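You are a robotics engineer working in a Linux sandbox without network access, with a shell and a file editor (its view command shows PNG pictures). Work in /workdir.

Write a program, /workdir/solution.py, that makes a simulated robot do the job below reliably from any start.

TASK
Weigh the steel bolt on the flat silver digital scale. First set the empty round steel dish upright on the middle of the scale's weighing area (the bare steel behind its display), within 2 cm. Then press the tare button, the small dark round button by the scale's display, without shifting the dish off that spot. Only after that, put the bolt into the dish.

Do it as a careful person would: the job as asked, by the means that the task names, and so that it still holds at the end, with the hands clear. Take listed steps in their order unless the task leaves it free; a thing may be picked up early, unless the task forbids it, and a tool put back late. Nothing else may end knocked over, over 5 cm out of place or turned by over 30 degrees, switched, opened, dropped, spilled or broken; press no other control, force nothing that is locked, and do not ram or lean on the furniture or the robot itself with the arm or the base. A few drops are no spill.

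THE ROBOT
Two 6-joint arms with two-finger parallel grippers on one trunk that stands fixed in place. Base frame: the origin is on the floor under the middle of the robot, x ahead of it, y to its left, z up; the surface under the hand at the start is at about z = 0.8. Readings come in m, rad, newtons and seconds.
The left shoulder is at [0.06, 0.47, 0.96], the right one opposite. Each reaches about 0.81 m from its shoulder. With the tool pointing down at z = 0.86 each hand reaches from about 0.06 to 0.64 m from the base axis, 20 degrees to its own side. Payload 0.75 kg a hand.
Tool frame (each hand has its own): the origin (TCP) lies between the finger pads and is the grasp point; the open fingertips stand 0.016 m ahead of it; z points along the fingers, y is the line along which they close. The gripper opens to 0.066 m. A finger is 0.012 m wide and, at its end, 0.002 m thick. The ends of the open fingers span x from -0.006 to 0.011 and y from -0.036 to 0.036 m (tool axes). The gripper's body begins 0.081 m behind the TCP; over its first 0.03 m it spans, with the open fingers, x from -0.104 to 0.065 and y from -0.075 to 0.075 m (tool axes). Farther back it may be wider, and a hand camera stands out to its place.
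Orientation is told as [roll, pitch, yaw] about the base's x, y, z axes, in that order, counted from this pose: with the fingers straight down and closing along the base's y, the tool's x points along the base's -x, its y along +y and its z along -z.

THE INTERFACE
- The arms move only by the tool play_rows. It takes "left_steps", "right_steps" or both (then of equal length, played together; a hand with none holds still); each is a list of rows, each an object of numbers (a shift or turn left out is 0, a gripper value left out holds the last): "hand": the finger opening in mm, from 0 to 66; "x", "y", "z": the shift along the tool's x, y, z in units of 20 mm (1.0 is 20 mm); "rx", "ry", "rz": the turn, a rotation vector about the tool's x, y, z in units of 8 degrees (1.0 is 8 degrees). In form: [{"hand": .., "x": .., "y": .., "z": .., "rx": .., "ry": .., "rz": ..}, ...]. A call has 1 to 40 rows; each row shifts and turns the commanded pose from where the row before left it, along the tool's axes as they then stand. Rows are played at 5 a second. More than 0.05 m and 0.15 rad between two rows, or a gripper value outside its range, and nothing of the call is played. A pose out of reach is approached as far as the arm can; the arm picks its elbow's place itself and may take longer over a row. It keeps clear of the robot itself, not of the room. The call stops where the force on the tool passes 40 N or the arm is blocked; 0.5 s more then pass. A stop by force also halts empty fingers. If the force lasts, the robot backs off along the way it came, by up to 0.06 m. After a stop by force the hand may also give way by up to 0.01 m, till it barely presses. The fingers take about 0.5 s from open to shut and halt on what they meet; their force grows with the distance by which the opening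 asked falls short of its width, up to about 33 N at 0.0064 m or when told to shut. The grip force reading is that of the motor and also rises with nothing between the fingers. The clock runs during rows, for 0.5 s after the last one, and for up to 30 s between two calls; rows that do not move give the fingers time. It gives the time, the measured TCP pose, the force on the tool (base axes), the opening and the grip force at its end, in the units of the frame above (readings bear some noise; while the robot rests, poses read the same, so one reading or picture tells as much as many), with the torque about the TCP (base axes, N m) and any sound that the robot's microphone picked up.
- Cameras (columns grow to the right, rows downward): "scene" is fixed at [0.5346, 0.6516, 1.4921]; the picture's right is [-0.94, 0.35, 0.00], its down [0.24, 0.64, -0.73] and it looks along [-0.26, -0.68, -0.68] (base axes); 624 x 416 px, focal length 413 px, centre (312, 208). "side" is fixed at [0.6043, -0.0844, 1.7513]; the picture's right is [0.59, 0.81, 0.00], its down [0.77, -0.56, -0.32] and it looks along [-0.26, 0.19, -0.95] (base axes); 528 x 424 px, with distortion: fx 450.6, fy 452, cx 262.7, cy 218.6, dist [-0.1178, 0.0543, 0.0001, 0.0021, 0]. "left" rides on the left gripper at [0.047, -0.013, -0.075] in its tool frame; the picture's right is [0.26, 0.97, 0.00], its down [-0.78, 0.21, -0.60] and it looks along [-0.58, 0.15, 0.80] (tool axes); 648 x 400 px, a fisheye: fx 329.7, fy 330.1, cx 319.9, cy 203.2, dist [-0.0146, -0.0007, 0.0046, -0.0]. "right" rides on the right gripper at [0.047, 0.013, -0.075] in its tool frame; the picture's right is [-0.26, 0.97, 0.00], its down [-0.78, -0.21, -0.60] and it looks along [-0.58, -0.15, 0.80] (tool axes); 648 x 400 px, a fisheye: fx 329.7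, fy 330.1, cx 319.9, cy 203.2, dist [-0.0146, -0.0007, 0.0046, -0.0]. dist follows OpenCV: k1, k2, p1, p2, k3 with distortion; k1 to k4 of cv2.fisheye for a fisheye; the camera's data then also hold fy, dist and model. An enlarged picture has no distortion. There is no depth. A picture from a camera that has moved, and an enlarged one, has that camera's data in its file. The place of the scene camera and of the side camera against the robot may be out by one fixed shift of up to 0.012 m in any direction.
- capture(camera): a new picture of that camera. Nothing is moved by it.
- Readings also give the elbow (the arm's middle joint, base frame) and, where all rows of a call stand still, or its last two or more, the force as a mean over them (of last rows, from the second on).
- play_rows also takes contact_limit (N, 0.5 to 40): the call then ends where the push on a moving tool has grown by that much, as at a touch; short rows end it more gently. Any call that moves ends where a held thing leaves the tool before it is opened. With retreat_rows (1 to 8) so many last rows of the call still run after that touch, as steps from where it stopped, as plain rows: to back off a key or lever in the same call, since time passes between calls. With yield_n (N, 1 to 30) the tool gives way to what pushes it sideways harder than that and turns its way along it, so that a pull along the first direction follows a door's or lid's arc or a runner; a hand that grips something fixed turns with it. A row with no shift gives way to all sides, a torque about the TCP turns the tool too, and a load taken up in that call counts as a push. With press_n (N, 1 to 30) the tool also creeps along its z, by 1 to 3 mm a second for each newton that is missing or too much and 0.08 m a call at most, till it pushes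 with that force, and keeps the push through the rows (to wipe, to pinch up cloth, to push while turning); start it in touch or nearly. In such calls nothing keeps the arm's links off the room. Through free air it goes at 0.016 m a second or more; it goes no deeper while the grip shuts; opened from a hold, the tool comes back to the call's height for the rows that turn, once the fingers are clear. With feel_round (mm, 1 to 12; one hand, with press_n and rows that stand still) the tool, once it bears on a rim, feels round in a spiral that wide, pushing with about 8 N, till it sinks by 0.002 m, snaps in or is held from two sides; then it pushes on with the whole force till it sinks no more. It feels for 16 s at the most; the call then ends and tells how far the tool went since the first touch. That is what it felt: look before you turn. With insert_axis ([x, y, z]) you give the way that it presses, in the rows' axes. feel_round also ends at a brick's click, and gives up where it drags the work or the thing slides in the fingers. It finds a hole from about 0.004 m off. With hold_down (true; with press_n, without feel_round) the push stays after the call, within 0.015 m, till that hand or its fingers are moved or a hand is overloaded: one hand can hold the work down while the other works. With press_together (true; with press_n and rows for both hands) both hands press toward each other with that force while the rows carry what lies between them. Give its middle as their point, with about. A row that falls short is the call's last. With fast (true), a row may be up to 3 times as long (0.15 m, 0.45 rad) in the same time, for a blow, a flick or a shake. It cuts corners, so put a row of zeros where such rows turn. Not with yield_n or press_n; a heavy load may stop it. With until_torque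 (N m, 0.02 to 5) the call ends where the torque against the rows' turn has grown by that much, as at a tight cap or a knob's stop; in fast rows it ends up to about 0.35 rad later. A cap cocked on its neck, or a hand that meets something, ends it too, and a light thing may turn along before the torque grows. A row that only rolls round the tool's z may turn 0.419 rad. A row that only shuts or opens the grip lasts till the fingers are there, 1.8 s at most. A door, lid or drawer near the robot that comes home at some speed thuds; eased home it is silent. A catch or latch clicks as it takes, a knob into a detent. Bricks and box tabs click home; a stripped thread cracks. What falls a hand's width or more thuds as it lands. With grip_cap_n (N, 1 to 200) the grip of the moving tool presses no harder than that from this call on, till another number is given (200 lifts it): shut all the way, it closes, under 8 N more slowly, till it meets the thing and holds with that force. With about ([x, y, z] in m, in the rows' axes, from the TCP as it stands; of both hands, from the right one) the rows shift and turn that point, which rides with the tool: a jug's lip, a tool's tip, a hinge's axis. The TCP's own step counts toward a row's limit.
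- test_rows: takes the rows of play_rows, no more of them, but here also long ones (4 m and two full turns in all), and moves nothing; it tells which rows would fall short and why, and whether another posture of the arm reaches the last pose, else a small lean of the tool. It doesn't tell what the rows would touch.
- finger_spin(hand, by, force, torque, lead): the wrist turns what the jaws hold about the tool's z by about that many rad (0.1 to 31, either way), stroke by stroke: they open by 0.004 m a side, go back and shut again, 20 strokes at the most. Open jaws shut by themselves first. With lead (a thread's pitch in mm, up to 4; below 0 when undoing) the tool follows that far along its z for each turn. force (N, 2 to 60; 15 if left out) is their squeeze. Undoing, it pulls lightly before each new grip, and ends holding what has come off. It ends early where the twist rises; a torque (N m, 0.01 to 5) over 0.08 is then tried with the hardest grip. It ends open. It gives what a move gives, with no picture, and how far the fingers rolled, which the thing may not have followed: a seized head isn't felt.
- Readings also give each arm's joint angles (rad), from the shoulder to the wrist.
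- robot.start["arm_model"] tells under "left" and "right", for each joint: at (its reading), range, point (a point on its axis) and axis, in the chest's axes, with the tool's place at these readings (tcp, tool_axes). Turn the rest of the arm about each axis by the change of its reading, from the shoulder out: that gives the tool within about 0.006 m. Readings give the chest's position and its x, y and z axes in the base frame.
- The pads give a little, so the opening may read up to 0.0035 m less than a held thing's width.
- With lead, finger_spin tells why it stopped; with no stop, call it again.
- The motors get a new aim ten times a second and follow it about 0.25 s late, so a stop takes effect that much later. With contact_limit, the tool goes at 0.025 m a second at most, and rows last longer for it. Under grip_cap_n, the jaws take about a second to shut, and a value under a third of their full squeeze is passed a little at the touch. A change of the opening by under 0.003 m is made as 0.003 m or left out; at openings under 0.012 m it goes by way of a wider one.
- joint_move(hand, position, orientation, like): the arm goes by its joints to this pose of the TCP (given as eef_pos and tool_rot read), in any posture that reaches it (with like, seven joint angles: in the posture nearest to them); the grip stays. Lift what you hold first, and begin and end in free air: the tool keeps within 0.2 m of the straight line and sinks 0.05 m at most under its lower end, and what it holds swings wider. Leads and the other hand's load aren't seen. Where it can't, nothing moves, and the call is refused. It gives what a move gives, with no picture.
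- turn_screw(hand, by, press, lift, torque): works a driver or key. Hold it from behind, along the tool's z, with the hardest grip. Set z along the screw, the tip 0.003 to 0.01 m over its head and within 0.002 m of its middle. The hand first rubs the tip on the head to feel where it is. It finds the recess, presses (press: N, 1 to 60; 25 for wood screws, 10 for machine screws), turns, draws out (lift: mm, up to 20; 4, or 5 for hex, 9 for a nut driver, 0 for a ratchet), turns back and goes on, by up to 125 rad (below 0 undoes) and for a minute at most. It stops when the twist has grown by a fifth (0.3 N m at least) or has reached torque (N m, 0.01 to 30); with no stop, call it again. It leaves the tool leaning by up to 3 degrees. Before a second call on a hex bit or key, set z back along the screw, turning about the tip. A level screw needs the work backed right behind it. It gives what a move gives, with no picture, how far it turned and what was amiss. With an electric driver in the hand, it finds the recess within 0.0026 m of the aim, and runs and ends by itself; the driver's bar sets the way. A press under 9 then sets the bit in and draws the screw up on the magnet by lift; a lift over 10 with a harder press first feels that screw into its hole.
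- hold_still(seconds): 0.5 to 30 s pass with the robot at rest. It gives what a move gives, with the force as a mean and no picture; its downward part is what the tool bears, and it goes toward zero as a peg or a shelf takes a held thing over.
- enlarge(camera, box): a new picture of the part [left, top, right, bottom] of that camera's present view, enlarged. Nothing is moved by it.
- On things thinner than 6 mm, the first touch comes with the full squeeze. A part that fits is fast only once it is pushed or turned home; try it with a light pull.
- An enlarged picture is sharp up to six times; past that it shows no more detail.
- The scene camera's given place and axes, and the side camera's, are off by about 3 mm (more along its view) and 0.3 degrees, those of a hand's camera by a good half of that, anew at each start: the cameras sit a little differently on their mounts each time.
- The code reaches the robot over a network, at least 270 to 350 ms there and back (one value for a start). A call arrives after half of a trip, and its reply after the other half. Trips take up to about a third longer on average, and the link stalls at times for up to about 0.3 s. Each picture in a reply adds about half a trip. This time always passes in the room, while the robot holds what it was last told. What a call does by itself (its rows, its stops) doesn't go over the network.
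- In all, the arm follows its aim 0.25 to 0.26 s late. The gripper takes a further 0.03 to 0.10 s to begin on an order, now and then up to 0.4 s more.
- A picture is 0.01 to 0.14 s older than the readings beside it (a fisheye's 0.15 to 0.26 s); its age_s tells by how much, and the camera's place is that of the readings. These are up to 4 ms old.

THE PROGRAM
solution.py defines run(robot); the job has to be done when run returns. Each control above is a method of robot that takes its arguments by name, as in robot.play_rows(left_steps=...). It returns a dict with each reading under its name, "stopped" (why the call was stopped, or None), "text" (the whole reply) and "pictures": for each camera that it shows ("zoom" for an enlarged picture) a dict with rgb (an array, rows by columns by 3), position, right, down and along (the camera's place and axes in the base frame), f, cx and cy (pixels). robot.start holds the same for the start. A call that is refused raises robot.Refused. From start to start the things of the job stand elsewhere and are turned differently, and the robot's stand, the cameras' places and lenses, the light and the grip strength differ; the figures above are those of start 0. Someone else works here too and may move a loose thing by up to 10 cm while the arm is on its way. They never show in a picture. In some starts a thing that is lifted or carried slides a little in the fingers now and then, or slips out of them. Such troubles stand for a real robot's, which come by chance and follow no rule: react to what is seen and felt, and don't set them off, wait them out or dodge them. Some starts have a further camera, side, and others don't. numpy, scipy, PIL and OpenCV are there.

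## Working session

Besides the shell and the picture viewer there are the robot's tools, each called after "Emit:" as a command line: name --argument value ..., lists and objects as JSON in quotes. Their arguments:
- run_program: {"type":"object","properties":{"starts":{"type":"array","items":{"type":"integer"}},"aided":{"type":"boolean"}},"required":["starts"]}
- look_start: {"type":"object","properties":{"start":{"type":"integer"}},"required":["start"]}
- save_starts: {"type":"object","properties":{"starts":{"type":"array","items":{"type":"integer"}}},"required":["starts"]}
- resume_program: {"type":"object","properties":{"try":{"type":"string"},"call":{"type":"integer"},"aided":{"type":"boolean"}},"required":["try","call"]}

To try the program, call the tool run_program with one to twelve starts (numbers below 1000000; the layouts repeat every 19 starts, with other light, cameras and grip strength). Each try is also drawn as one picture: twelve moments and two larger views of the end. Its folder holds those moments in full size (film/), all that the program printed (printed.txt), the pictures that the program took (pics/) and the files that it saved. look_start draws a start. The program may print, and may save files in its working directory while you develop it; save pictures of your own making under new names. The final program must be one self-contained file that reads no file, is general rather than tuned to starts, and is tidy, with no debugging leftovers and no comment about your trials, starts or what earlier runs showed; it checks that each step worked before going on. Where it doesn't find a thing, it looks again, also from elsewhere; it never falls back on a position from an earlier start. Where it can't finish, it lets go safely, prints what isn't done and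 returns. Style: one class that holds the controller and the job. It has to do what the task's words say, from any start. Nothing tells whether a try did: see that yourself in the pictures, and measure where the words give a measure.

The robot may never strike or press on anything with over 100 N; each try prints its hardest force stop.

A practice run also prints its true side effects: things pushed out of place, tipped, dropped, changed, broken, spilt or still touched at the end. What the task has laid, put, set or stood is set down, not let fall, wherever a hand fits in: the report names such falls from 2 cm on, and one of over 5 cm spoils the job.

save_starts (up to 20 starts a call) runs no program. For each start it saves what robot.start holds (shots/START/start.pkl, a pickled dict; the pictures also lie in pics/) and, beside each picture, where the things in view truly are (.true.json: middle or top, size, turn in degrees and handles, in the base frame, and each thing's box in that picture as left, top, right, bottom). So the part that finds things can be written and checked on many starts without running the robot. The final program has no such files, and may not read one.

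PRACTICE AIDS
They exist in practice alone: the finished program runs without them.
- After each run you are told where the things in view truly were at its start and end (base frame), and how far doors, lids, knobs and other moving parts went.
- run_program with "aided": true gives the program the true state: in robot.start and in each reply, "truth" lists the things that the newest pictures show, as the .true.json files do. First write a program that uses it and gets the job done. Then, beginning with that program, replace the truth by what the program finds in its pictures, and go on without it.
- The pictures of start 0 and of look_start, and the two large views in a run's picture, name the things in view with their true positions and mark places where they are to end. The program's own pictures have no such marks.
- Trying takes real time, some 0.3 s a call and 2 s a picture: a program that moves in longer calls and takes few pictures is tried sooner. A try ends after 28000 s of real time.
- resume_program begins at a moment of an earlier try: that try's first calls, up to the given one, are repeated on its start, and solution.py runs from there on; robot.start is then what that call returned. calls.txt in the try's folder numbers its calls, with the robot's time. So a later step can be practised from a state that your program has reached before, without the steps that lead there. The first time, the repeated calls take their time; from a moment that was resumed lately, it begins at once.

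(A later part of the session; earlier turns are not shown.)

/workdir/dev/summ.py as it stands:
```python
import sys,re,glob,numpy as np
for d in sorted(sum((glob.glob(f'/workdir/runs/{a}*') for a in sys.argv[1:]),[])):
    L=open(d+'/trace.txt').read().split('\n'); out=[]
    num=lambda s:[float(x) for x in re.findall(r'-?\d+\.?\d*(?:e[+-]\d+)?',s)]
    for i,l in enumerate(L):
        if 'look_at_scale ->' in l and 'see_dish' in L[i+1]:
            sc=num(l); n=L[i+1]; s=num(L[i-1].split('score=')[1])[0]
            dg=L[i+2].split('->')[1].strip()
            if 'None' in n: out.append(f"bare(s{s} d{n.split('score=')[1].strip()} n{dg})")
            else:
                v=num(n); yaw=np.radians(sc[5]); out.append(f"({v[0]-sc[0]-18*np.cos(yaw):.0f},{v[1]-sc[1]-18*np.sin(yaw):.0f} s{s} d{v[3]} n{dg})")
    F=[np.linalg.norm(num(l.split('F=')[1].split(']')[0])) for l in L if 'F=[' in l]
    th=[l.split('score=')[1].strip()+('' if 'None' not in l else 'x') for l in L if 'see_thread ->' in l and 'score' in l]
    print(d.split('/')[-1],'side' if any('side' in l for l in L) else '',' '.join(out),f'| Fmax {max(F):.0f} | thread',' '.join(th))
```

Emit:
run_program --starts '[79,80,81,82,83,84,85,86,87,88,89,90]'

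```text
start 79: the program ran to its end; ended at 160 s after 94 calls; force stops 0; side effects: none; picture: runs/016_start79/film.png
truly, at the start (base frame, m): steel parts dish middle [0.332, -0.245, 0.821], turned 106.0 degrees; parts scale pan top [0.321, 0.05, 0.818], turned -90.0 degrees; parts scale tare button middle [0.217, -0.005, 0.819], slid to -0.0 (shut 0.0, open 0.002); bolt middle [0.341, 0.21, 0.809], turned -64.0 degrees; screw dish top [0.332, -0.245, 0.814], turned 106.0 degrees; parts scale middle [0.303, 0.05, 0.809], turned -90.0 degrees; code reader middle [0.527, -0.299, 0.883], turned -160.0 degrees; sponge middle [0.513, -0.19, 0.816]; nut middle [0.243, 0.24, 0.804], turned -90.0 degrees; valve housing middle [0.478, 0.172, 0.819], turned -89.0 degrees; part tray middle [0.515, 0.0, 0.808], turned -92.0 degrees; dust plug middle [0.551, 0.059, 0.835], turned -92.0 degrees; dust plug middle [0.548, -0.035, 0.835], turned -92.0 degrees; valve housing middle [0.553, 0.046, 0.819], turned -92.0 degrees; valve housing middle [0.476, 0.266, 0.819], turned -89.0 degrees; valve housing middle [0.549, -0.048, 0.819], turned -92.0 degrees
truly, at the end (base frame, m): steel parts dish middle [0.318, 0.049, 0.839], turned 159.0 degrees; parts scale pan top [0.321, 0.05, 0.818], turned -90.0 degrees; parts scale tare button middle [0.217, -0.005, 0.819], slid to -0.0 (shut 0.0, open 0.002); bolt middle [0.31, 0.051, 0.841], turned -62.0 degrees; screw dish top [0.318, 0.049, 0.832], turned 159.0 degrees; nut middle [0.243, 0.24, 0.804], turned -90.0 degrees; code reader middle [0.527, -0.299, 0.883], turned -160.0 degrees; valve housing middle [0.476, 0.266, 0.819], turned -89.0 degrees; start button middle [0.545, 0.432, 0.862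], slid to -0.0 (shut 0.0, open 0.004); reset button middle [0.545, 0.478, 0.862], slid to -0.0 (shut 0.0, open 0.004); shuttle switch middle [0.545, 0.532, 0.867], turned to 0.0 degrees (shut 0.0, open 90.0); valve housing middle [0.478, 0.172, 0.819], turned -89.0 degrees; route card middle [0.54, -0.47, 0.801], turned -87.0 degrees; part tray middle [0.513, 0.22, 0.808], turned -89.0 degrees; valve housing middle [0.548, 0.268, 0.819], turned -89.0 degrees; bench emergency stop middle [0.553, 0.595, 0.899], slid to 0.0 (shut 0.0, open 0.007)
truly, parts that move: parts scale tare button slides from 0 (shut) to 2 (open) mm: -0 at the start, -0 to 2 on the way, -0 at the end; cell lamp switch turns from 0 (shut) to 90 (open) degrees: 90 at the start, 90 to 90 on the way, 90 at the end; start button slides from 0 (shut) to 4 (open) mm: -0 at the start, -0 to -0 on the way, -0 at the end; bench emergency stop slides from 0 (shut) to 7 (open) mm: 0 at the start, 0 to 0 on the way, 0 at the end; reset button slides from 0 (shut) to 4 (open) mm: -0 at the start, -0 to -0 on the way, -0 at the end; tools drawer slides from 0 (shut) to 400 (open) mm: 0 at the start, 0 to 0 on the way, 0 at the end; shuttle switch turns from 0 (shut) to 90 (open) degrees: 0 at the start, 0 to 0 on the way, 0 at the end
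Done: the bolt is on the tared scale.

start 80: the program ran to its end; ended at 189 s after 113 calls; force stops 0; side effects: none; picture: runs/016_start80/film.png
truly, at the start (base frame, m): steel parts dish middle [0.321, -0.282, 0.821], turned 69.0 degrees; parts scale pan top [0.317, 0.0, 0.818], turned -90.0 degrees; parts scale tare button middle [0.213, -0.055, 0.819], slid to -0.0 (shut 0.0, open 0.002); bolt middle [0.354, 0.187, 0.809], turned -79.0 degrees; screw dish top [0.321, -0.282, 0.814], turned 69.0 degrees; parts scale middle [0.299, 0.0, 0.809], turned -90.0 degrees; valve housing middle [0.474, 0.122, 0.819], turned -89.0 degrees; nut middle [0.239, 0.19, 0.804], turned -90.0 degrees; valve housing middle [0.472, 0.216, 0.819], turned -89.0 degrees; dust plug middle [0.547, 0.009, 0.835], turned -92.0 degrees; part tray middle [0.509, 0.17, 0.808], turned -89.0 degrees; valve housing middle [0.546, 0.124, 0.819], turned -89.0 degrees; code reader middle [0.523, -0.349, 0.883], turned -160.0 degrees; valve housing middle [0.549, -0.004, 0.819], turned -92.0 degrees; part tray middle [0.511, -0.05, 0.808], turned -92.0 degrees; valve housing middle [0.544, 0.218, 0.819], turned -89.0 degrees
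truly, at the end (base frame, m): steel parts dish middle [0.315, 0.0, 0.839], turned 97.0 degrees; parts scale pan top [0.317, 0.0, 0.818], turned -90.0 degrees; parts scale tare button middle [0.213, -0.055, 0.819], slid to -0.0 (shut 0.0, open 0.002); bolt middle [0.309, 0.004, 0.841], turned -61.0 degrees; screw dish top [0.315, 0.0, 0.832], turned 97.0 degrees; nut middle [0.239, 0.19, 0.804], turned -90.0 degrees; code reader middle [0.523, -0.349, 0.883], turned -160.0 degrees; start button middle [0.545, 0.382, 0.862], slid to -0.0 (shut 0.0, open 0.004); cell lamp switch middle [0.545, 0.332, 0.867], turned to 90.0 degrees (shut 0.0, open 90.0); reset button middle [0.545, 0.428, 0.862], slid to -0.0 (shut 0.0, open 0.004); shuttle switch middle [0.545, 0.482, 0.867], turned to 0.0 degrees (shut 0.0, open 90.0); valve housing middle [0.472, 0.216, 0.819], turned -89.0 degrees; bench emergency stop middle [0.553, 0.545, 0.899], slid to 0.0 (shut 0.0, open 0.007); sponge middle [0.509, -0.24, 0.816]; valve housing middle [0.544, 0.218, 0.819], turned -89.0 degrees; valve housing middle [0.474, 0.122, 0.819], turned -89.0 degrees
truly, parts that move: parts scale tare button slides from 0 (shut) to 2 (open) mm: -0 at the start, -0 to 1.9 on the way, -0 at the end; start button slides from 0 (shut) to 4 (open) mm: -0 at the start, -0 to -0 on the way, -0 at the end; cell lamp switch turns from 0 (shut) to 90 (open) degrees: 90 at the start, 90 to 90 on the way, 90 at the end; reset button slides from 0 (shut) to 4 (open) mm: -0 at the start, -0 to -0 on the way, -0 at the end; shuttle switch turns from 0 (shut) to 90 (open) degrees: 0 at the start, 0 to 0 on the way, 0 at the end; bench emergency stop slides from 0 (shut) to 7 (open) mm: 0 at the start, 0 to 0 on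 the way, 0 at the end; tools drawer slides from 0 (shut) to 400 (open) mm: 0 at the start, 0 to 0 on the way, 0 at the end
Trouble: the bolt is no longer where it was
Done: the bolt is on the tared scale.

start 81: the program ran to its end; ended at 174 s after 103 calls; force stops 0; side effects: none; picture: runs/016_start81/film.png
truly, at the start (base frame, m): steel parts dish middle [0.454, -0.282, 0.821], turned -65.0 degrees; parts scale pan top [0.532, 0.0, 0.818], turned -90.0 degrees; parts scale tare button middle [0.428, -0.055, 0.819], slid to -0.0 (shut 0.0, open 0.002); bolt middle [0.583, 0.262, 0.81], turned 105.0 degrees; screw dish top [0.454, -0.282, 0.814], turned -65.0 degrees; nut middle [0.454, 0.19, 0.804], turned -90.0 degrees; parts scale middle [0.514, 0.0, 0.809], turned -90.0 degrees; cell lamp switch middle [0.595, 0.332, 0.867], turned to 90.0 degrees (shut 0.0, open 90.0); valve housing middle [0.689, 0.122, 0.819], turned -89.0 degrees; start button middle [0.595, 0.382, 0.862], slid to -0.0 (shut 0.0, open 0.004); valve housing middle [0.687, 0.216, 0.819], turned -89.0 degrees
truly, at the end (base frame, m): steel parts dish middle [0.532, 0.004, 0.839], turned -29.0 degrees; parts scale pan top [0.532, 0.0, 0.818], turned -90.0 degrees; parts scale tare button middle [0.428, -0.055, 0.819], slid to -0.0 (shut 0.0, open 0.002); bolt middle [0.52, 0.006, 0.84], turned 133.0 degrees; screw dish top [0.532, 0.004, 0.832], turned -29.0 degrees; nut middle [0.454, 0.19, 0.804], turned -90.0 degrees; cell lamp switch middle [0.595, 0.332, 0.867], turned to 90.0 degrees (shut 0.0, open 90.0); start button middle [0.595, 0.382, 0.862], slid to -0.0 (shut 0.0, open 0.004); reset button middle [0.595, 0.428, 0.862], slid to -0.0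 (shut 0.0, open 0.004); shuttle switch middle [0.595, 0.482, 0.867], turned to 0.0 degrees (shut 0.0, open 90.0); bench emergency stop middle [0.603, 0.545, 0.899], slid to 0.0 (shut 0.0, open 0.007)
truly, parts that move: parts scale tare button slides from 0 (shut) to 2 (open) mm: -0 at the start, -0 to 2 on the way, -0 at the end; cell lamp switch turns from 0 (shut) to 90 (open) degrees: 90 at the start, 90 to 90 on the way, 90 at the end; start button slides from 0 (shut) to 4 (open) mm: -0 at the start, -0 to -0 on the way, -0 at the end; reset button slides from 0 (shut) to 4 (open) mm: -0 at the start, -0 to -0 on the way, -0 at the end; shuttle switch turns from 0 (shut) to 90 (open) degrees: 0 at the start, 0 to 0 on the way, 0 at the end; bench emergency stop slides from 0 (shut) to 7 (open) mm: 0 at the start, 0 to 0 on the way, 0 at the end; tools drawer slides from 0 (shut) to 400 (open) mm: 0 at the start, 0 to 0 on the way, 0 at the end; spares drawer slides from 0 (shut) to 400 (open) mm: 0 at the start, 0 to 0 on the way, 0 at the end
Done: the bolt is on the tared scale.

start 82: the program ran to its end; ended at 242 s after 137 calls; force stops 0; side effects: none; picture: runs/016_start82/film.png
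truly, at the start (base frame, m): steel parts dish middle [0.373, -0.138, 0.821], turned -92.0 degrees; parts scale pan top [0.452, 0.05, 0.818], turned -90.0 degrees; parts scale tare button middle [0.348, -0.005, 0.819], slid to -0.0 (shut 0.0, open 0.002); bolt middle [0.329, 0.181, 0.809], turned -51.0 degrees; screw dish top [0.373, -0.138, 0.814], turned -92.0 degrees; nut middle [0.374, 0.24, 0.804], turned -90.0 degrees; parts scale middle [0.434, 0.05, 0.809], turned -90.0 degrees; code reader middle [0.658, -0.299, 0.883], turned -160.0 degrees; sponge middle [0.644, -0.19, 0.816]; cell lamp switch middle [0.545, 0.382, 0.867], turned to 90.0 degrees (shut 0.0, open 90.0); route card middle [0.54, -0.47, 0.801], turned -87.0 degrees; valve housing middle [0.609, 0.172, 0.819], turned -89.0 degrees; dust plug middle [0.679, -0.035, 0.835], turned -92.0 degrees; valve housing middle [0.607, 0.266, 0.819], turned -89.0 degrees; valve housing middle [0.68, -0.048, 0.819], turned -92.0 degrees; part tray middle [0.646, 0.0, 0.808], turned -92.0 degrees
truly, at the end (base frame, m): steel parts dish middle [0.466, 0.051, 0.839], turned -18.0 degrees; parts scale pan top [0.452, 0.05, 0.818], turned -90.0 degrees; parts scale tare button middle [0.348, -0.005, 0.819], slid to -0.0 (shut 0.0, open 0.002); bolt middle [0.472, 0.05, 0.841], turned -46.0 degrees; screw dish top [0.466, 0.051, 0.832], turned -18.0 degrees; nut middle [0.374, 0.24, 0.804], turned -90.0 degrees; cell lamp switch middle [0.545, 0.382, 0.867], turned to 90.0 degrees (shut 0.0, open 90.0); start button middle [0.545, 0.432, 0.862], slid to -0.0 (shut 0.0, open 0.004); reset button middle [0.545, 0.478, 0.862], slid to -0.0 (shut 0.0, open 0.004); route card middle [0.54, -0.47, 0.801],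 turned -87.0 degrees
truly, parts that move: parts scale tare button slides from 0 (shut) to 2 (open) mm: -0 at the start, -0 to 2 on the way, -0 at the end; cell lamp switch turns from 0 (shut) to 90 (open) degrees: 90 at the start, 90 to 90 on the way, 90 at the end; start button slides from 0 (shut) to 4 (open) mm: -0 at the start, -0 to -0 on the way, -0 at the end; reset button slides from 0 (shut) to 4 (open) mm: -0 at the start, -0 to -0 on the way, -0 at the end; shuttle switch turns from 0 (shut) to 90 (open) degrees: 0 at the start, 0 to 0 on the way, 0 at the end; bench emergency stop slides from 0 (shut) to 7 (open) mm: 0 at the start, 0 to 0 on the way, 0 at the end; tools drawer slides from 0 (shut) to 400 (open) mm: 0 at the start, 0 to 0 on the way, 0 at the end; spares drawer slides from 0 (shut) to 400 (open) mm: 0 at the start, 0 to 0 on the way, 0 at the end
Trouble: the dish is no longer where it was
Done: the bolt is on the tared scale.

start 83: the program ran to its end; ended at 228 s after 145 calls; force stops 0; side effects: none; picture: runs/016_start83/film.png
truly, at the start (base frame, m): steel parts dish middle [0.459, -0.241, 0.821], turned -167.0 degrees; parts scale pan top [0.475, 0.05, 0.818], turned -90.0 degrees; parts scale tare button middle [0.371, -0.005, 0.819], slid to -0.0 (shut 0.0, open 0.002); bolt middle [0.45, 0.226, 0.809], turned 14.0 degrees; screw dish top [0.459, -0.241, 0.814], turned -167.0 degrees; parts scale middle [0.457, 0.05, 0.809], turned -90.0 degrees; nut middle [0.397, 0.24, 0.804], turned -90.0 degrees; valve housing middle [0.632, 0.172, 0.819], turned -89.0 degrees; valve housing middle [0.63, 0.266, 0.819], turned -88.0 degrees; part tray middle [0.669, 0.0, 0.808], turned -92.0 degrees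; part tray middle [0.667, 0.22, 0.808], turned -88.0 degrees; dust plug middle [0.705, 0.059, 0.835], turned -92.0 degrees; sponge middle [0.667, -0.19, 0.816]; cell lamp switch middle [0.595, 0.382, 0.867], turned to 90.0 degrees (shut 0.0, open 90.0); code reader middle [0.681, -0.299, 0.883], turned -160.0 degrees; valve housing middle [0.707, 0.046, 0.819], turned -92.0 degrees
truly, at the end (base frame, m): steel parts dish middle [0.475, 0.051, 0.839], turned -130.0 degrees; parts scale pan top [0.475, 0.05, 0.818], turned -90.0 degrees; parts scale tare button middle [0.371, -0.005, 0.819], slid to -0.0 (shut 0.0, open 0.002); bolt middle [0.473, 0.042, 0.841], turned -49.0 degrees; screw dish top [0.475, 0.051, 0.832], turned -130.0 degrees; nut middle [0.397, 0.24, 0.804], turned -90.0 degrees; cell lamp switch middle [0.595, 0.382, 0.867], turned to 90.0 degrees (shut 0.0, open 90.0); start button middle [0.595, 0.432, 0.862], slid to -0.0 (shut 0.0, open 0.004); reset button middle [0.595, 0.478, 0.862], slid to -0.0 (shut 0.0, open 0.004); shuttle switch middle [0.595, 0.532, 0.867], turned to 0.0 degrees (shut 0.0, open 90.0); bench emergency stop middle [0.603, 0.595, 0.899], slid to 0.0 (shut 0.0, open 0.007); route card middle [0.59, -0.47, 0.801], turned -87.0 degrees
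truly, parts that move: parts scale tare button slides from 0 (shut) to 2 (open) mm: -0 at the start, -0 to 2 on the way, -0 at the end; cell lamp switch turns from 0 (shut) to 90 (open) degrees: 90 at the start, 90 to 90 on the way, 90 at the end; start button slides from 0 (shut) to 4 (open) mm: -0 at the start, -0 to -0 on the way, -0 at the end; reset button slides from 0 (shut) to 4 (open) mm: -0 at the start, -0 to -0 on the way, -0 at the end; shuttle switch turns from 0 (shut) to 90 (open) degrees: 0 at the start, 0 to 0 on the way, 0 at the end; bench emergency stop slides from 0 (shut) to 7 (open) mm: 0 at the start, 0 to 0 on the way, 0 at the end; tools drawer slides from 0 (shut) to 400 (open) mm: 0 at the start, 0 to 0 on the way, 0 at the end
Trouble: the bolt is no longer where it was
Trouble: stopped in row 6 (left hand): the held thing left the tool; the commanded pose is now the measured one
Done: the bolt is on the tared scale.

start 84: the program ran to its end; ended at 160 s after 94 calls; force stops 0; side effects: none; picture: runs/016_start84/film.png
truly, at the start (base frame, m): steel parts dish middle [0.41, -0.177, 0.821], turned 47.0 degrees; parts scale pan top [0.427, 0.1, 0.818], turned -90.0 degrees; parts scale tare button middle [0.323, 0.045, 0.819], slid to -0.0 (shut 0.0, open 0.002); bolt middle [0.335, 0.335, 0.809], turned -26.0 degrees; screw dish top [0.41, -0.177, 0.814], turned 47.0 degrees; parts scale middle [0.409, 0.1, 0.809], turned -90.0 degrees; nut middle [0.349, 0.29, 0.804], turned -90.0 degrees; valve housing middle [0.584, 0.222, 0.819], turned -89.0 degrees; valve housing middle [0.582, 0.316, 0.819], turned -88.0 degrees; part tray middle [0.621, 0.05, 0.808], turned -92.0 degrees; dust plug middle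 [0.657, 0.109, 0.835], turned -92.0 degrees; part tray middle [0.619, 0.27, 0.808], turned -88.0 degrees; valve housing middle [0.659, 0.096, 0.819], turned -92.0 degrees; cell lamp switch middle [0.545, 0.432, 0.867], turned to 90.0 degrees (shut 0.0, open 90.0); valve housing middle [0.656, 0.224, 0.819], turned -89.0 degrees; dust plug middle [0.654, 0.015, 0.835], turned -92.0 degrees
truly, at the end (base frame, m): steel parts dish middle [0.424, 0.101, 0.839], turned 77.0 degrees; parts scale pan top [0.427, 0.1, 0.818], turned -90.0 degrees; parts scale tare button middle [0.323, 0.045, 0.819], slid to -0.0 (shut 0.0, open 0.002); bolt middle [0.415, 0.105, 0.841], turned -49.0 degrees; screw dish top [0.424, 0.101, 0.832], turned 77.0 degrees; nut middle [0.349, 0.29, 0.804], turned -90.0 degrees; cell lamp switch middle [0.545, 0.432, 0.867], turned to 90.0 degrees (shut 0.0, open 90.0); start button middle [0.545, 0.482, 0.862], slid to -0.0 (shut 0.0, open 0.004); reset button middle [0.545, 0.528, 0.862], slid to -0.0 (shut 0.0, open 0.004); route card middle [0.54, -0.42, 0.801], turned -87.0 degrees; parts scale middle [0.409, 0.1, 0.809], turned -90.0 degrees; shuttle switch middle [0.545, 0.582, 0.867], turned to 0.0 degrees (shut 0.0, open 90.0); valve housing middle [0.582, 0.316, 0.819], turned -88.0 degrees; bench emergency stop middle [0.553, 0.645, 0.899], slid to 0.0 (shut 0.0, open 0.007); tools drawer middle [0.384, -0.449, 0.647], slid to 0.0 (shut 0.0, open 0.4); valve housing middle [0.584, 0.222, 0.819], turned -89.0 degrees
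truly, parts that move: parts scale tare button slides from 0 (shut) to 2 (open) mm: -0 at the start, -0 to 2 on the way, -0 at the end; cell lamp switch turns from 0 (shut) to 90 (open) degrees: 90 at the start, 90 to 90 on the way, 90 at the end; start button slides from 0 (shut) to 4 (open) mm: -0 at the start, -0 to -0 on the way, -0 at the end; reset button slides from 0 (shut) to 4 (open) mm: -0 at the start, -0 to -0 on the way, -0 at the end; shuttle switch turns from 0 (shut) to 90 (open) degrees: 0 at the start, 0 to 0 on the way, 0 at the end; bench emergency stop slides from 0 (shut) to 7 (open) mm: 0 at the start, 0 to 0 on the way, 0 at the end; tools drawer slides from 0 (shut) to 400 (open) mm: 0 at the start, 0 to 0 on the way, 0 at the end
Done: the bolt is on the tared scale.

start 85: the program ran to its end; ended at 177 s after 104 calls; force stops 0; side effects: none; picture: runs/016_start85/film.png
truly, at the start (base frame, m): steel parts dish middle [0.467, -0.234, 0.821], turned -38.0 degrees; parts scale pan top [0.479, 0.1, 0.818], turned -90.0 degrees; parts scale tare button middle [0.375, 0.045, 0.819], slid to -0.0 (shut 0.0, open 0.002); bolt middle [0.558, 0.302, 0.809], turned -125.0 degrees; screw dish top [0.467, -0.234, 0.814], turned -38.0 degrees; parts scale middle [0.461, 0.1, 0.809], turned -90.0 degrees; nut middle [0.401, 0.29, 0.804], turned -90.0 degrees; code reader middle [0.685, -0.249, 0.883], turned -160.0 degrees; sponge middle [0.671, -0.14, 0.816]; route card middle [0.54, -0.42, 0.801], turned -87.0 degrees; part tray middle [0.673, 0.05, 0.808], turned -92.0 degrees; dust plug middle [0.706, 0.015, 0.835], turned -92.0 degrees; valve housing middle [0.707, 0.002, 0.819], turned -92.0 degrees
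truly, at the end (base frame, m): steel parts dish middle [0.478, 0.097, 0.839], turned -7.0 degrees; parts scale pan top [0.479, 0.1, 0.818], turned -90.0 degrees; parts scale tare button middle [0.375, 0.045, 0.819], slid to -0.0 (shut 0.0, open 0.002); bolt middle [0.478, 0.089, 0.841], turned 139.0 degrees; screw dish top [0.478, 0.097, 0.832], turned -7.0 degrees; nut middle [0.401, 0.29, 0.804], turned -90.0 degrees; cell lamp switch middle [0.545, 0.432, 0.867], turned to 90.0 degrees (shut 0.0, open 90.0); start button middle [0.545, 0.482, 0.862], slid to -0.0 (shut 0.0, open 0.004); reset button middle [0.545, 0.528, 0.862], slid to -0.0 (shut 0.0, open 0.004); route card middle [0.54, -0.42, 0.801], turned -87.0 degrees; shuttle switch middle [0.545, 0.582, 0.867], turned to 0.0 degrees (shut 0.0, open 90.0); parts scale middle [0.461, 0.1, 0.809], turned -90.0 degrees; bench emergency stop middle [0.553, 0.645, 0.899], slid to 0.0 (shut 0.0, open 0.007); tools drawer middle [0.384, -0.449, 0.647], slid to 0.0 (shut 0.0, open 0.4)
truly, parts that move: parts scale tare button slides from 0 (shut) to 2 (open) mm: -0 at the start, -0 to 2 on the way, -0 at the end; cell lamp switch turns from 0 (shut) to 90 (open) degrees: 90 at the start, 90 to 90 on the way, 90 at the end; start button slides from 0 (shut) to 4 (open) mm: -0 at the start, -0 to -0 on the way, -0 at the end; reset button slides from 0 (shut) to 4 (open) mm: -0 at the start, -0 to -0 on the way, -0 at the end; shuttle switch turns from 0 (shut) to 90 (open) degrees: 0 at the start, 0 to 0 on the way, 0 at the end; bench emergency stop slides from 0 (shut) to 7 (open) mm: 0 at the start, 0 to 0 on the way, 0 at the end; tools drawer slides from 0 (shut) to 400 (open) mm: 0 at the start, 0 to 0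 on the way, 0 at the end; ultrasonic bath timer knob turns from 0 (shut) to 270 (open) degrees: 0 at the start, 0 to 0 on the way, 0 at the end
Trouble: the dish is no longer where it was
Done: the bolt is on the tared scale.

start 86: the program ran to its end; ended at 199 s after 120 calls; force stops 0; side effects: none; picture: runs/016_start86/film.png
truly, at the start (base frame, m): steel parts dish middle [0.364, -0.262, 0.821], turned -48.0 degrees; parts scale pan top [0.434, 0.0, 0.818], turned -90.0 degrees; parts scale tare button middle [0.33, -0.055, 0.819], slid to -0.0 (shut 0.0, open 0.002); bolt middle [0.422, 0.146, 0.809], turned -69.0 degrees; screw dish top [0.364, -0.262, 0.814], turned -48.0 degrees; parts scale middle [0.416, 0.0, 0.809], turned -90.0 degrees; code reader middle [0.64, -0.349, 0.883], turned -160.0 degrees; nut middle [0.356, 0.19, 0.804], turned -90.0 degrees; route card middle [0.54, -0.52, 0.801], turned -87.0 degrees; valve housing middle [0.591, 0.122, 0.819], turned -89.0 degrees; sponge middle [0.626, -0.24, 0.816]; rubber stamp middle [0.65, -0.49, 0.839], turned -86.0 degrees; valve housing middle [0.589, 0.216, 0.819], turned -88.0 degrees; part tray middle [0.628, -0.05, 0.808], turned -92.0 degrees; dust plug middle [0.664, 0.009, 0.835], turned -92.0 degrees; part tray middle [0.626, 0.17, 0.808], turned -88.0 degrees
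truly, at the end (base frame, m): steel parts dish middle [0.43, 0.0, 0.839], turned 4.0 degrees; parts scale pan top [0.434, 0.0, 0.818], turned -90.0 degrees; parts scale tare button middle [0.33, -0.055, 0.819], slid to -0.0 (shut 0.0, open 0.002); bolt middle [0.431, 0.003, 0.841], turned -54.0 degrees; screw dish top [0.43, 0.0, 0.832], turned 4.0 degrees; nut middle [0.356, 0.19, 0.804], turned -90.0 degrees; start button middle [0.545, 0.382, 0.862], slid to -0.0 (shut 0.0, open 0.004); cell lamp switch middle [0.545, 0.332, 0.867], turned to 90.0 degrees (shut 0.0, open 90.0); reset button middle [0.545, 0.428, 0.862], slid to -0.0 (shut 0.0, open 0.004); shuttle switch middle [0.545, 0.482, 0.867], turned to 0.0 degrees (shut 0.0, open 90.0); bench emergency stop middle [0.553, 0.545, 0.899], slid to 0.0 (shut 0.0, open 0.007); route card middle [0.54, -0.52, 0.801], turned -87.0 degrees; code reader middle [0.64, -0.349, 0.883], turned -160.0 degrees
truly, parts that move: parts scale tare button slides from 0 (shut) to 2 (open) mm: -0 at the start, -0 to 2 on the way, -0 at the end; start button slides from 0 (shut) to 4 (open) mm: -0 at the start, -0 to -0 on the way, -0 at the end; cell lamp switch turns from 0 (shut) to 90 (open) degrees: 90 at the start, 90 to 90 on the way, 90 at the end; reset button slides from 0 (shut) to 4 (open) mm: -0 at the start, -0 to -0 on the way, -0 at the end; shuttle switch turns from 0 (shut) to 90 (open) degrees: 0 at the start, 0 to 0 on the way, 0 at the end; bench emergency stop slides from 0 (shut) to 7 (open) mm: 0 at the start, 0 to 0 on the way, 0 at the end; gauge plunger slides from 0 (shut) to 29 (open) mm: -0 at the start, -0 to -0 on the way, -0 at the end; tools drawer slides from 0 (shut) to 400 (open) mm: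 0 at the start, 0 to 0 on the way, 0 at the end
Trouble: the bolt is no longer where it was
Done: the bolt is on the tared scale.

start 87: the program ran to its end; ended at 189 s after 104 calls; force stops 0; side effects: none; picture: runs/016_start87/film.png
truly, at the start (base frame, m): steel parts dish middle [0.416, -0.279, 0.821], turned 93.0 degrees; parts scale pan top [0.436, 0.05, 0.818], turned -90.0 degrees; parts scale tare button middle [0.332, -0.005, 0.819], slid to -0.0 (shut 0.0, open 0.002); bolt middle [0.503, 0.22, 0.809], turned -167.0 degrees; screw dish top [0.416, -0.279, 0.814], turned 93.0 degrees; parts scale middle [0.418, 0.05, 0.809], turned -90.0 degrees; nut middle [0.358, 0.24, 0.804], turned -90.0 degrees; valve housing middle [0.593, 0.172, 0.819], turned -89.0 degrees; valve housing middle [0.591, 0.266, 0.819], turned -89.0 degrees; cell lamp switch middle [0.545, 0.382, 0.867], turned to 90.0 degrees (shut 0.0, open 90.0); part tray middle [0.628, 0.22, 0.808], turned -89.0 degrees; part tray middle [0.63, 0.0, 0.808], turned -92.0 degrees; dust plug middle [0.666, 0.059, 0.835], turned -92.0 degrees; valve housing middle [0.665, 0.174, 0.819], turned -89.0 degrees; valve housing middle [0.668, 0.046, 0.819], turned -92.0 degrees; dust plug middle [0.663, -0.035, 0.835], turned -92.0 degrees
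truly, at the end (base frame, m): steel parts dish middle [0.438, 0.05, 0.839], turned 145.0 degrees; parts scale pan top [0.436, 0.05, 0.818], turned -90.0 degrees; parts scale tare button middle [0.332, -0.005, 0.819], slid to -0.0 (shut 0.0, open 0.002); bolt middle [0.437, 0.046, 0.841], turned 128.0 degrees; screw dish top [0.438, 0.05, 0.832], turned 145.0 degrees; nut middle [0.358, 0.24, 0.804], turned -90.0 degrees; cell lamp switch middle [0.545, 0.382, 0.867], turned to 90.0 degrees (shut 0.0, open 90.0); start button middle [0.545, 0.432, 0.862], slid to -0.0 (shut 0.0, open 0.004); reset button middle [0.545, 0.478, 0.862], slid to -0.0 (shut 0.0, open 0.004); shuttle switch middle [0.545, 0.532, 0.867], turned to 0.0 degrees (shut 0.0, open 90.0); route card middle [0.54, -0.47, 0.801], turned -87.0 degrees; bench emergency stop middle [0.553, 0.595, 0.899], slid to 0.0 (shut 0.0, open 0.007); valve housing middle [0.591, 0.266, 0.819], turned -89.0 degrees; code reader middle [0.642, -0.299, 0.883], turned -160.0 degrees; parts scale middle [0.418, 0.05, 0.809], turned -90.0 degrees
truly, parts that move: parts scale tare button slides from 0 (shut) to 2 (open) mm: -0 at the start, -0 to 1.6 on the way, -0 at the end; cell lamp switch turns from 0 (shut) to 90 (open) degrees: 90 at the start, 90 to 90 on the way, 90 at the end; start button slides from 0 (shut) to 4 (open) mm: -0 at the start, -0 to -0 on the way, -0 at the end; reset button slides from 0 (shut) to 4 (open) mm: -0 at the start, -0 to -0 on the way, -0 at the end; shuttle switch turns from 0 (shut) to 90 (open) degrees: 0 at the start, 0 to 0 on the way, 0 at the end; bench emergency stop slides from 0 (shut) to 7 (open) mm: 0 at the start, 0 to 0 on the way, 0 at the end; tools drawer slides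 from 0 (shut) to 400 (open) mm: 0 at the start, 0 to 0 on the way, 0 at the end; ultrasonic bath timer knob turns from 0 (shut) to 270 (open) degrees: 0 at the start, 0 to 0 on the way, 0 at the end
Trouble: stopped in row 11 (right hand): the held thing left the tool; the commanded pose is now the measured one
Done: the bolt is on the tared scale.

start 88: the program ran to its end; ended at 169 s after 96 calls; force stops 0; side effects: none; picture: runs/016_start88/film.png
truly, at the start (base frame, m): steel parts dish middle [0.444, -0.245, 0.821], turned -122.0 degrees; parts scale pan top [0.482, 0.0, 0.818], turned -90.0 degrees; parts scale tare button middle [0.378, -0.055, 0.819], slid to -0.0 (shut 0.0, open 0.002); bolt middle [0.357, 0.132, 0.809], turned 61.0 degrees; screw dish top [0.444, -0.245, 0.814], turned -122.0 degrees; nut middle [0.404, 0.19, 0.804], turned -90.0 degrees; parts scale middle [0.464, 0.0, 0.809], turned -90.0 degrees; code reader middle [0.688, -0.349, 0.883], turned -160.0 degrees; sponge middle [0.674, -0.24, 0.816]; dust plug middle [0.709, -0.085, 0.835], turned -92.0 degrees; part tray middle [0.676, -0.05, 0.808], turned -92.0 degrees; valve housing middle [0.71, -0.098, 0.819], turned -92.0 degrees; cell lamp switch middle [0.545, 0.332, 0.867], turned to 90.0 degrees (shut 0.0, open 90.0); route card middle [0.54, -0.52, 0.801], turned -87.0 degrees; valve housing middle [0.639, 0.122, 0.819], turned -89.0 degrees; rubber stamp middle [0.65, -0.49, 0.839], turned -86.0 degrees
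truly, at the end (base frame, m): steel parts dish middle [0.48, 0.002, 0.839], turned -91.0 degrees; parts scale pan top [0.482, 0.0, 0.818], turned -90.0 degrees; parts scale tare button middle [0.378, -0.055, 0.819], slid to -0.0 (shut 0.0, open 0.002); bolt middle [0.467, 0.009, 0.841], turned 131.0 degrees; screw dish top [0.48, 0.002, 0.832], turned -91.0 degrees; nut middle [0.404, 0.19, 0.804], turned -90.0 degrees; start button middle [0.545, 0.382, 0.862], slid to -0.0 (shut 0.0, open 0.004); cell lamp switch middle [0.545, 0.332, 0.867], turned to 90.0 degrees (shut 0.0, open 90.0); reset button middle [0.545, 0.428, 0.862], slid to -0.0 (shut 0.0, open 0.004); shuttle switch middle [0.545, 0.482, 0.867], turned to 0.0 degrees (shut 0.0, open 90.0); route card middle [0.54, -0.52, 0.801], turned -87.0 degrees
truly, parts that move: parts scale tare button slides from 0 (shut) to 2 (open) mm: -0 at the start, -0 to 2 on the way, -0 at the end; cell lamp switch turns from 0 (shut) to 90 (open) degrees: 90 at the start, 90 to 90 on the way, 90 at the end; start button slides from 0 (shut) to 4 (open) mm: -0 at the start, -0 to -0 on the way, -0 at the end; reset button slides from 0 (shut) to 4 (open) mm: -0 at the start, -0 to -0 on the way, -0 at the end; shuttle switch turns from 0 (shut) to 90 (open) degrees: 0 at the start, 0 to 0 on the way, 0 at the end; bench emergency stop slides from 0 (shut) to 7 (open) mm: 0 at the start, 0 to 0 on the way, 0 at the end; tools drawer slides from 0 (shut) to 400 (open) mm: 0 at the start, 0 to 0 on the way, 0 at the end; test button slides from 0 (shut) to 4 (open) mm: -0 at the start, -0 to -0 on the way, -0 at the end
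Done: the bolt is on the tared scale.

start 89: the program ran to its end; ended at 289 s after 169 calls; force stops 0; side effects: none; picture: runs/016_start89/film.png
truly, at the start (base frame, m): steel parts dish middle [0.291, -0.229, 0.821], turned -155.0 degrees; parts scale pan top [0.321, 0.1, 0.818], turned -90.0 degrees; parts scale tare button middle [0.217, 0.045, 0.819], slid to -0.0 (shut 0.0, open 0.002); bolt middle [0.401, 0.301, 0.809], turned -84.0 degrees; screw dish top [0.291, -0.229, 0.814], turned -155.0 degrees; parts scale middle [0.303, 0.1, 0.809], turned -90.0 degrees; code reader middle [0.527, -0.249, 0.883], turned -160.0 degrees; sponge middle [0.513, -0.14, 0.816]; valve housing middle [0.478, 0.222, 0.819], turned -89.0 degrees; nut middle [0.243, 0.29, 0.804], turned -90.0 degrees; dust plug middle [0.551, 0.109, 0.835], turned -92.0 degrees; part tray middle [0.515, 0.05, 0.808], turned -92.0 degrees; valve housing middle [0.553, 0.096, 0.819], turned -92.0 degrees; dust plug middle [0.548, 0.015, 0.835], turned -92.0 degrees; valve housing middle [0.476, 0.316, 0.819], turned -89.0 degrees; valve housing middle [0.55, 0.224, 0.819], turned -89.0 degrees
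truly, at the end (base frame, m): steel parts dish middle [0.313, 0.098, 0.839], turned -25.0 degrees; parts scale pan top [0.321, 0.1, 0.818], turned -90.0 degrees; parts scale tare button middle [0.217, 0.045, 0.819], slid to -0.0 (shut 0.0, open 0.002); bolt middle [0.308, 0.11, 0.841], turned -61.0 degrees; screw dish top [0.313, 0.098, 0.832], turned -25.0 degrees; nut middle [0.243, 0.29, 0.804], turned -90.0 degrees; valve housing middle [0.476, 0.316, 0.819], turned -89.0 degrees; code reader middle [0.527, -0.249, 0.883], turned -160.0 degrees; cell lamp switch middle [0.545, 0.432, 0.867], turned to 90.0 degrees (shut 0.0, open 90.0); valve housing middle [0.478, 0.222, 0.819], turned -89.0 degrees; parts scale middle [0.303, 0.1, 0.809], turned -90.0 degrees; start button middle [0.545, 0.482, 0.862], slid to -0.0 (shut 0.0, open 0.004); part tray middle [0.513, 0.27, 0.808], turned -89.0 degrees; reset button middle [0.545, 0.528, 0.862], slid to -0.0 (shut 0.0, open 0.004); valve housing middle [0.548, 0.318, 0.819], turned -89.0 degrees; route card middle [0.54, -0.42, 0.801], turned -87.0 degrees
truly, parts that move: parts scale tare button slides from 0 (shut) to 2 (open) mm: -0 at the start, -0 to 2 on the way, -0 at the end; cell lamp switch turns from 0 (shut) to 90 (open) degrees: 90 at the start, 90 to 90 on the way, 90 at the end; start button slides from 0 (shut) to 4 (open) mm: -0 at the start, -0 to -0 on the way, -0 at the end; reset button slides from 0 (shut) to 4 (open) mm: -0 at the start, -0 to -0 on the way, -0 at the end; tools drawer slides from 0 (shut) to 400 (open) mm: 0 at the start, 0 to 0 on the way, 0 at the end; spares drawer slides from 0 (shut) to 400 (open) mm: 0 at the start, 0 to 0 on the way, 0 at the end
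Trouble: the dish is no longer where it was
Done: the bolt is on the tared scale.

start 90: the program ran to its end; ended at 164 s after 100 calls; force stops 0; side effects: none; picture: runs/016_start90/film.png
truly, at the start (base frame, m): steel parts dish middle [0.417, -0.214, 0.821], turned 1.0 degrees; parts scale pan top [0.414, 0.1, 0.818], turned -90.0 degrees; parts scale tare button middle [0.31, 0.045, 0.819], slid to -0.0 (shut 0.0, open 0.002); bolt middle [0.468, 0.36, 0.809], turned 133.0 degrees; screw dish top [0.417, -0.214, 0.814], turned 1.0 degrees; parts scale middle [0.396, 0.1, 0.809], turned -90.0 degrees; nut middle [0.336, 0.29, 0.804], turned -90.0 degrees; code reader middle [0.62, -0.249, 0.883], turned -160.0 degrees; sponge middle [0.606, -0.14, 0.816]; valve housing middle [0.571, 0.222, 0.819], turned -89.0 degrees; dust plug middle [0.641, 0.015, 0.835], turned -92.0 degrees; valve housing middle [0.569, 0.316, 0.819], turned -88.0 degrees; part tray middle [0.608, 0.05, 0.808], turned -92.0 degrees; valve housing middle [0.642, 0.002, 0.819], turned -92.0 degrees; cell lamp switch middle [0.545, 0.432, 0.867], turned to 90.0 degrees (shut 0.0, open 90.0); part tray middle [0.606, 0.27, 0.808], turned -88.0 degrees
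truly, at the end (base frame, m): steel parts dish middle [0.42, 0.106, 0.839], turned 23.0 degrees; parts scale pan top [0.414, 0.1, 0.818], turned -90.0 degrees; parts scale tare button middle [0.31, 0.045, 0.819], slid to -0.0 (shut 0.0, open 0.002); bolt middle [0.426, 0.11, 0.841], turned 137.0 degrees; screw dish top [0.42, 0.106, 0.832], turned 23.0 degrees; nut middle [0.336, 0.29, 0.804], turned -90.0 degrees; cell lamp switch middle [0.545, 0.432, 0.867], turned to 90.0 degrees (shut 0.0, open 90.0); start button middle [0.545, 0.482, 0.862], slid to -0.0 (shut 0.0, open 0.004); reset button middle [0.545, 0.528, 0.862], slid to -0.0 (shut 0.0, open 0.004); parts scale middle [0.396, 0.1, 0.809], turned -90.0 degrees; route card middle [0.54, -0.42, 0.801], turned -87.0 degrees; valve housing middle [0.569, 0.316, 0.819], turned -88.0 degrees; shuttle switch middle [0.545, 0.582, 0.867], turned to 0.0 degrees (shut 0.0, open 90.0); valve housing middle [0.571, 0.222, 0.819], turned -89.0 degrees; code reader middle [0.62, -0.249, 0.883], turned -160.0 degrees; tools drawer middle [0.384, -0.449, 0.647], slid to 0.0 (shut 0.0, open 0.4)
truly, parts that move: parts scale tare button slides from 0 (shut) to 2 (open) mm: -0 at the start, -0 to 1.4 on the way, -0 at the end; cell lamp switch turns from 0 (shut) to 90 (open) degrees: 90 at the start, 90 to 90 on the way, 90 at the end; start button slides from 0 (shut) to 4 (open) mm: -0 at the start, -0 to -0 on the way, -0 at the end; reset button slides from 0 (shut) to 4 (open) mm: -0 at the start, -0 to -0 on the way, -0 at the end; shuttle switch turns from 0 (shut) to 90 (open) degrees: 0 at the start, 0 to 0 on the way, 0 at the end; tools drawer slides from 0 (shut) to 400 (open) mm: 0 at the start, 0 to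 0 on the way, 0 at the end; bench emergency stop slides from 0 (shut) to 7 (open) mm: 0 at the start, 0 to 0 on the way, 0 at the end
Done: the bolt is on the tared scale.
```

```bash
cd /workdir; cat dev/build.sh; wc -l dev/main.py; python3 dev/summ.py 016 2>&1 | head -150
```

```text
#!/bin/sh
cd /workdir/dev; if [ "$1" = debug ]; then cat main.py tail.py $2 > ../solution.py; else cp main.py ../solution.py; fi
704 dev/main.py
016_start79  bare(s1.32 d0.32 n1) (-6,-0 s1.44 d1.12 n3) (-6,-1 s1.4 d1.0 n1) (-5,-1 s1.39 d1.08 n2) | Fmax 27 | thread 0.54 0.54 0.52 0.65
016_start80  bare(s1.61 d0.59 n1) (-4,1 s1.46 d1.22 n3) (-5,1 s1.43 d1.2 n1) (-4,-0 s1.45 d1.11 n1) (-4,1 s1.37 d1.07 n2) | Fmax 27 | thread 0.44 0.37 0.00x 0.00x 0.00x 0.46 0.37 0.32 0.60
016_start81  bare(s1.1 d0.25 n1) (-0,4 s1.11 d0.99 n3) (-2,3 s1.0 d0.96 n1) (-2,4 s1.14 d1.16 n2) | Fmax 27 | thread 0.47 0.41 0.40 0.66
016_start82  bare(s1.21 d0.26 n1) bare(s1.12 d0.28 n1) (-20,-6 s1.29 d1.13 n3) (11,0 s1.25 d1.14 n3) (10,1 s1.13 d1.02 n1) (13,1 s1.23 d1.27 n2) | Fmax 31 | thread 0.54 0.53 0.42 0.58
016_start83  bare(s1.22 d0.33 n1) (-2,1 s1.17 d1.09 n3) (-1,2 s1.06 d0.92 n1) (-1,1 s1.46 d0.89 n1) (-2,0 s1.39 d0.92 n1) (-2,1 s1.41 d0.86 n2) | Fmax 29 | thread 0.58 0.59 0.00x 0.00x -0.00x 0.00x 0.60 0.59 0.55 -0.00x -0.02x 0.00x 0.59 0.58 0.55 0.63
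016_start84  bare(s1.28 d0.37 n1) (-6,1 s1.24 d1.02 n3) (-6,1 s1.23 d1.01 n1) (-4,1 s1.28 d1.16 n2) | Fmax 32 | thread 0.52 0.44 0.35 0.60
016_start85  bare(s1.1 d0.28 n1) bare(s1.02 d0.31 n1) (-2,-2 s1.16 d1.01 n3) (-2,-3 s1.09 d0.88 n1) (-4,-3 s1.22 d0.91 n2) | Fmax 35 | thread 0.44 0.46 0.44 0.56
016_start86 side bare(s1.38 d0.31 n1) (-7,-1 s1.45 d0.91 n3) (-8,-1 s1.37 d0.89 n1) (-5,-0 s1.3 d1.24 n1) (-4,-0 s1.29 d1.17 n2) | Fmax 28 | thread 0.51 0.44 0.01x 0.02x 0.02x 0.02x 0.00x 0.66 0.54 0.51 0.62
016_start87  bare(s1.16 d0.29 n1) bare(s1.0 d0.30 n1) (0,1 s1.06 d1.01 n3) (0,1 s1.01 d0.96 n1) (0,-1 s1.28 d1.21 n2) | Fmax 31 | thread 0.65 0.68 0.69 0.72
016_start88  bare(s1.15 d0.40 n1) (-3,2 s1.2 d1.1 n3) (-3,2 s1.16 d1.09 n1) (-6,2 s1.22 d1.04 n2) | Fmax 29 | thread 0.41 0.56 0.50 0.60
016_start89  bare(s1.2 d0.36 n1) bare(s1.09 d0.43 n1) (-15,11 s1.17 d1.04 n3) (12,4 s1.2 d1.22 n3) (-10,-4 s1.25 d1.2 n3) (-10,-3 s1.24 d1.17 n1) (-9,-4 s1.23 d1.21 n2) | Fmax 29 | thread 0.41 0.40 0.36 0.01x 0.68
016_start90  bare(s1.06 d0.32 n1) (4,4 s1.19 d1.01 n3) (3,4 s1.14 d0.99 n1) (5,8 s1.3 d1.2 n2) | Fmax 28 | thread 0.63 0.57 0.52 0.80
```

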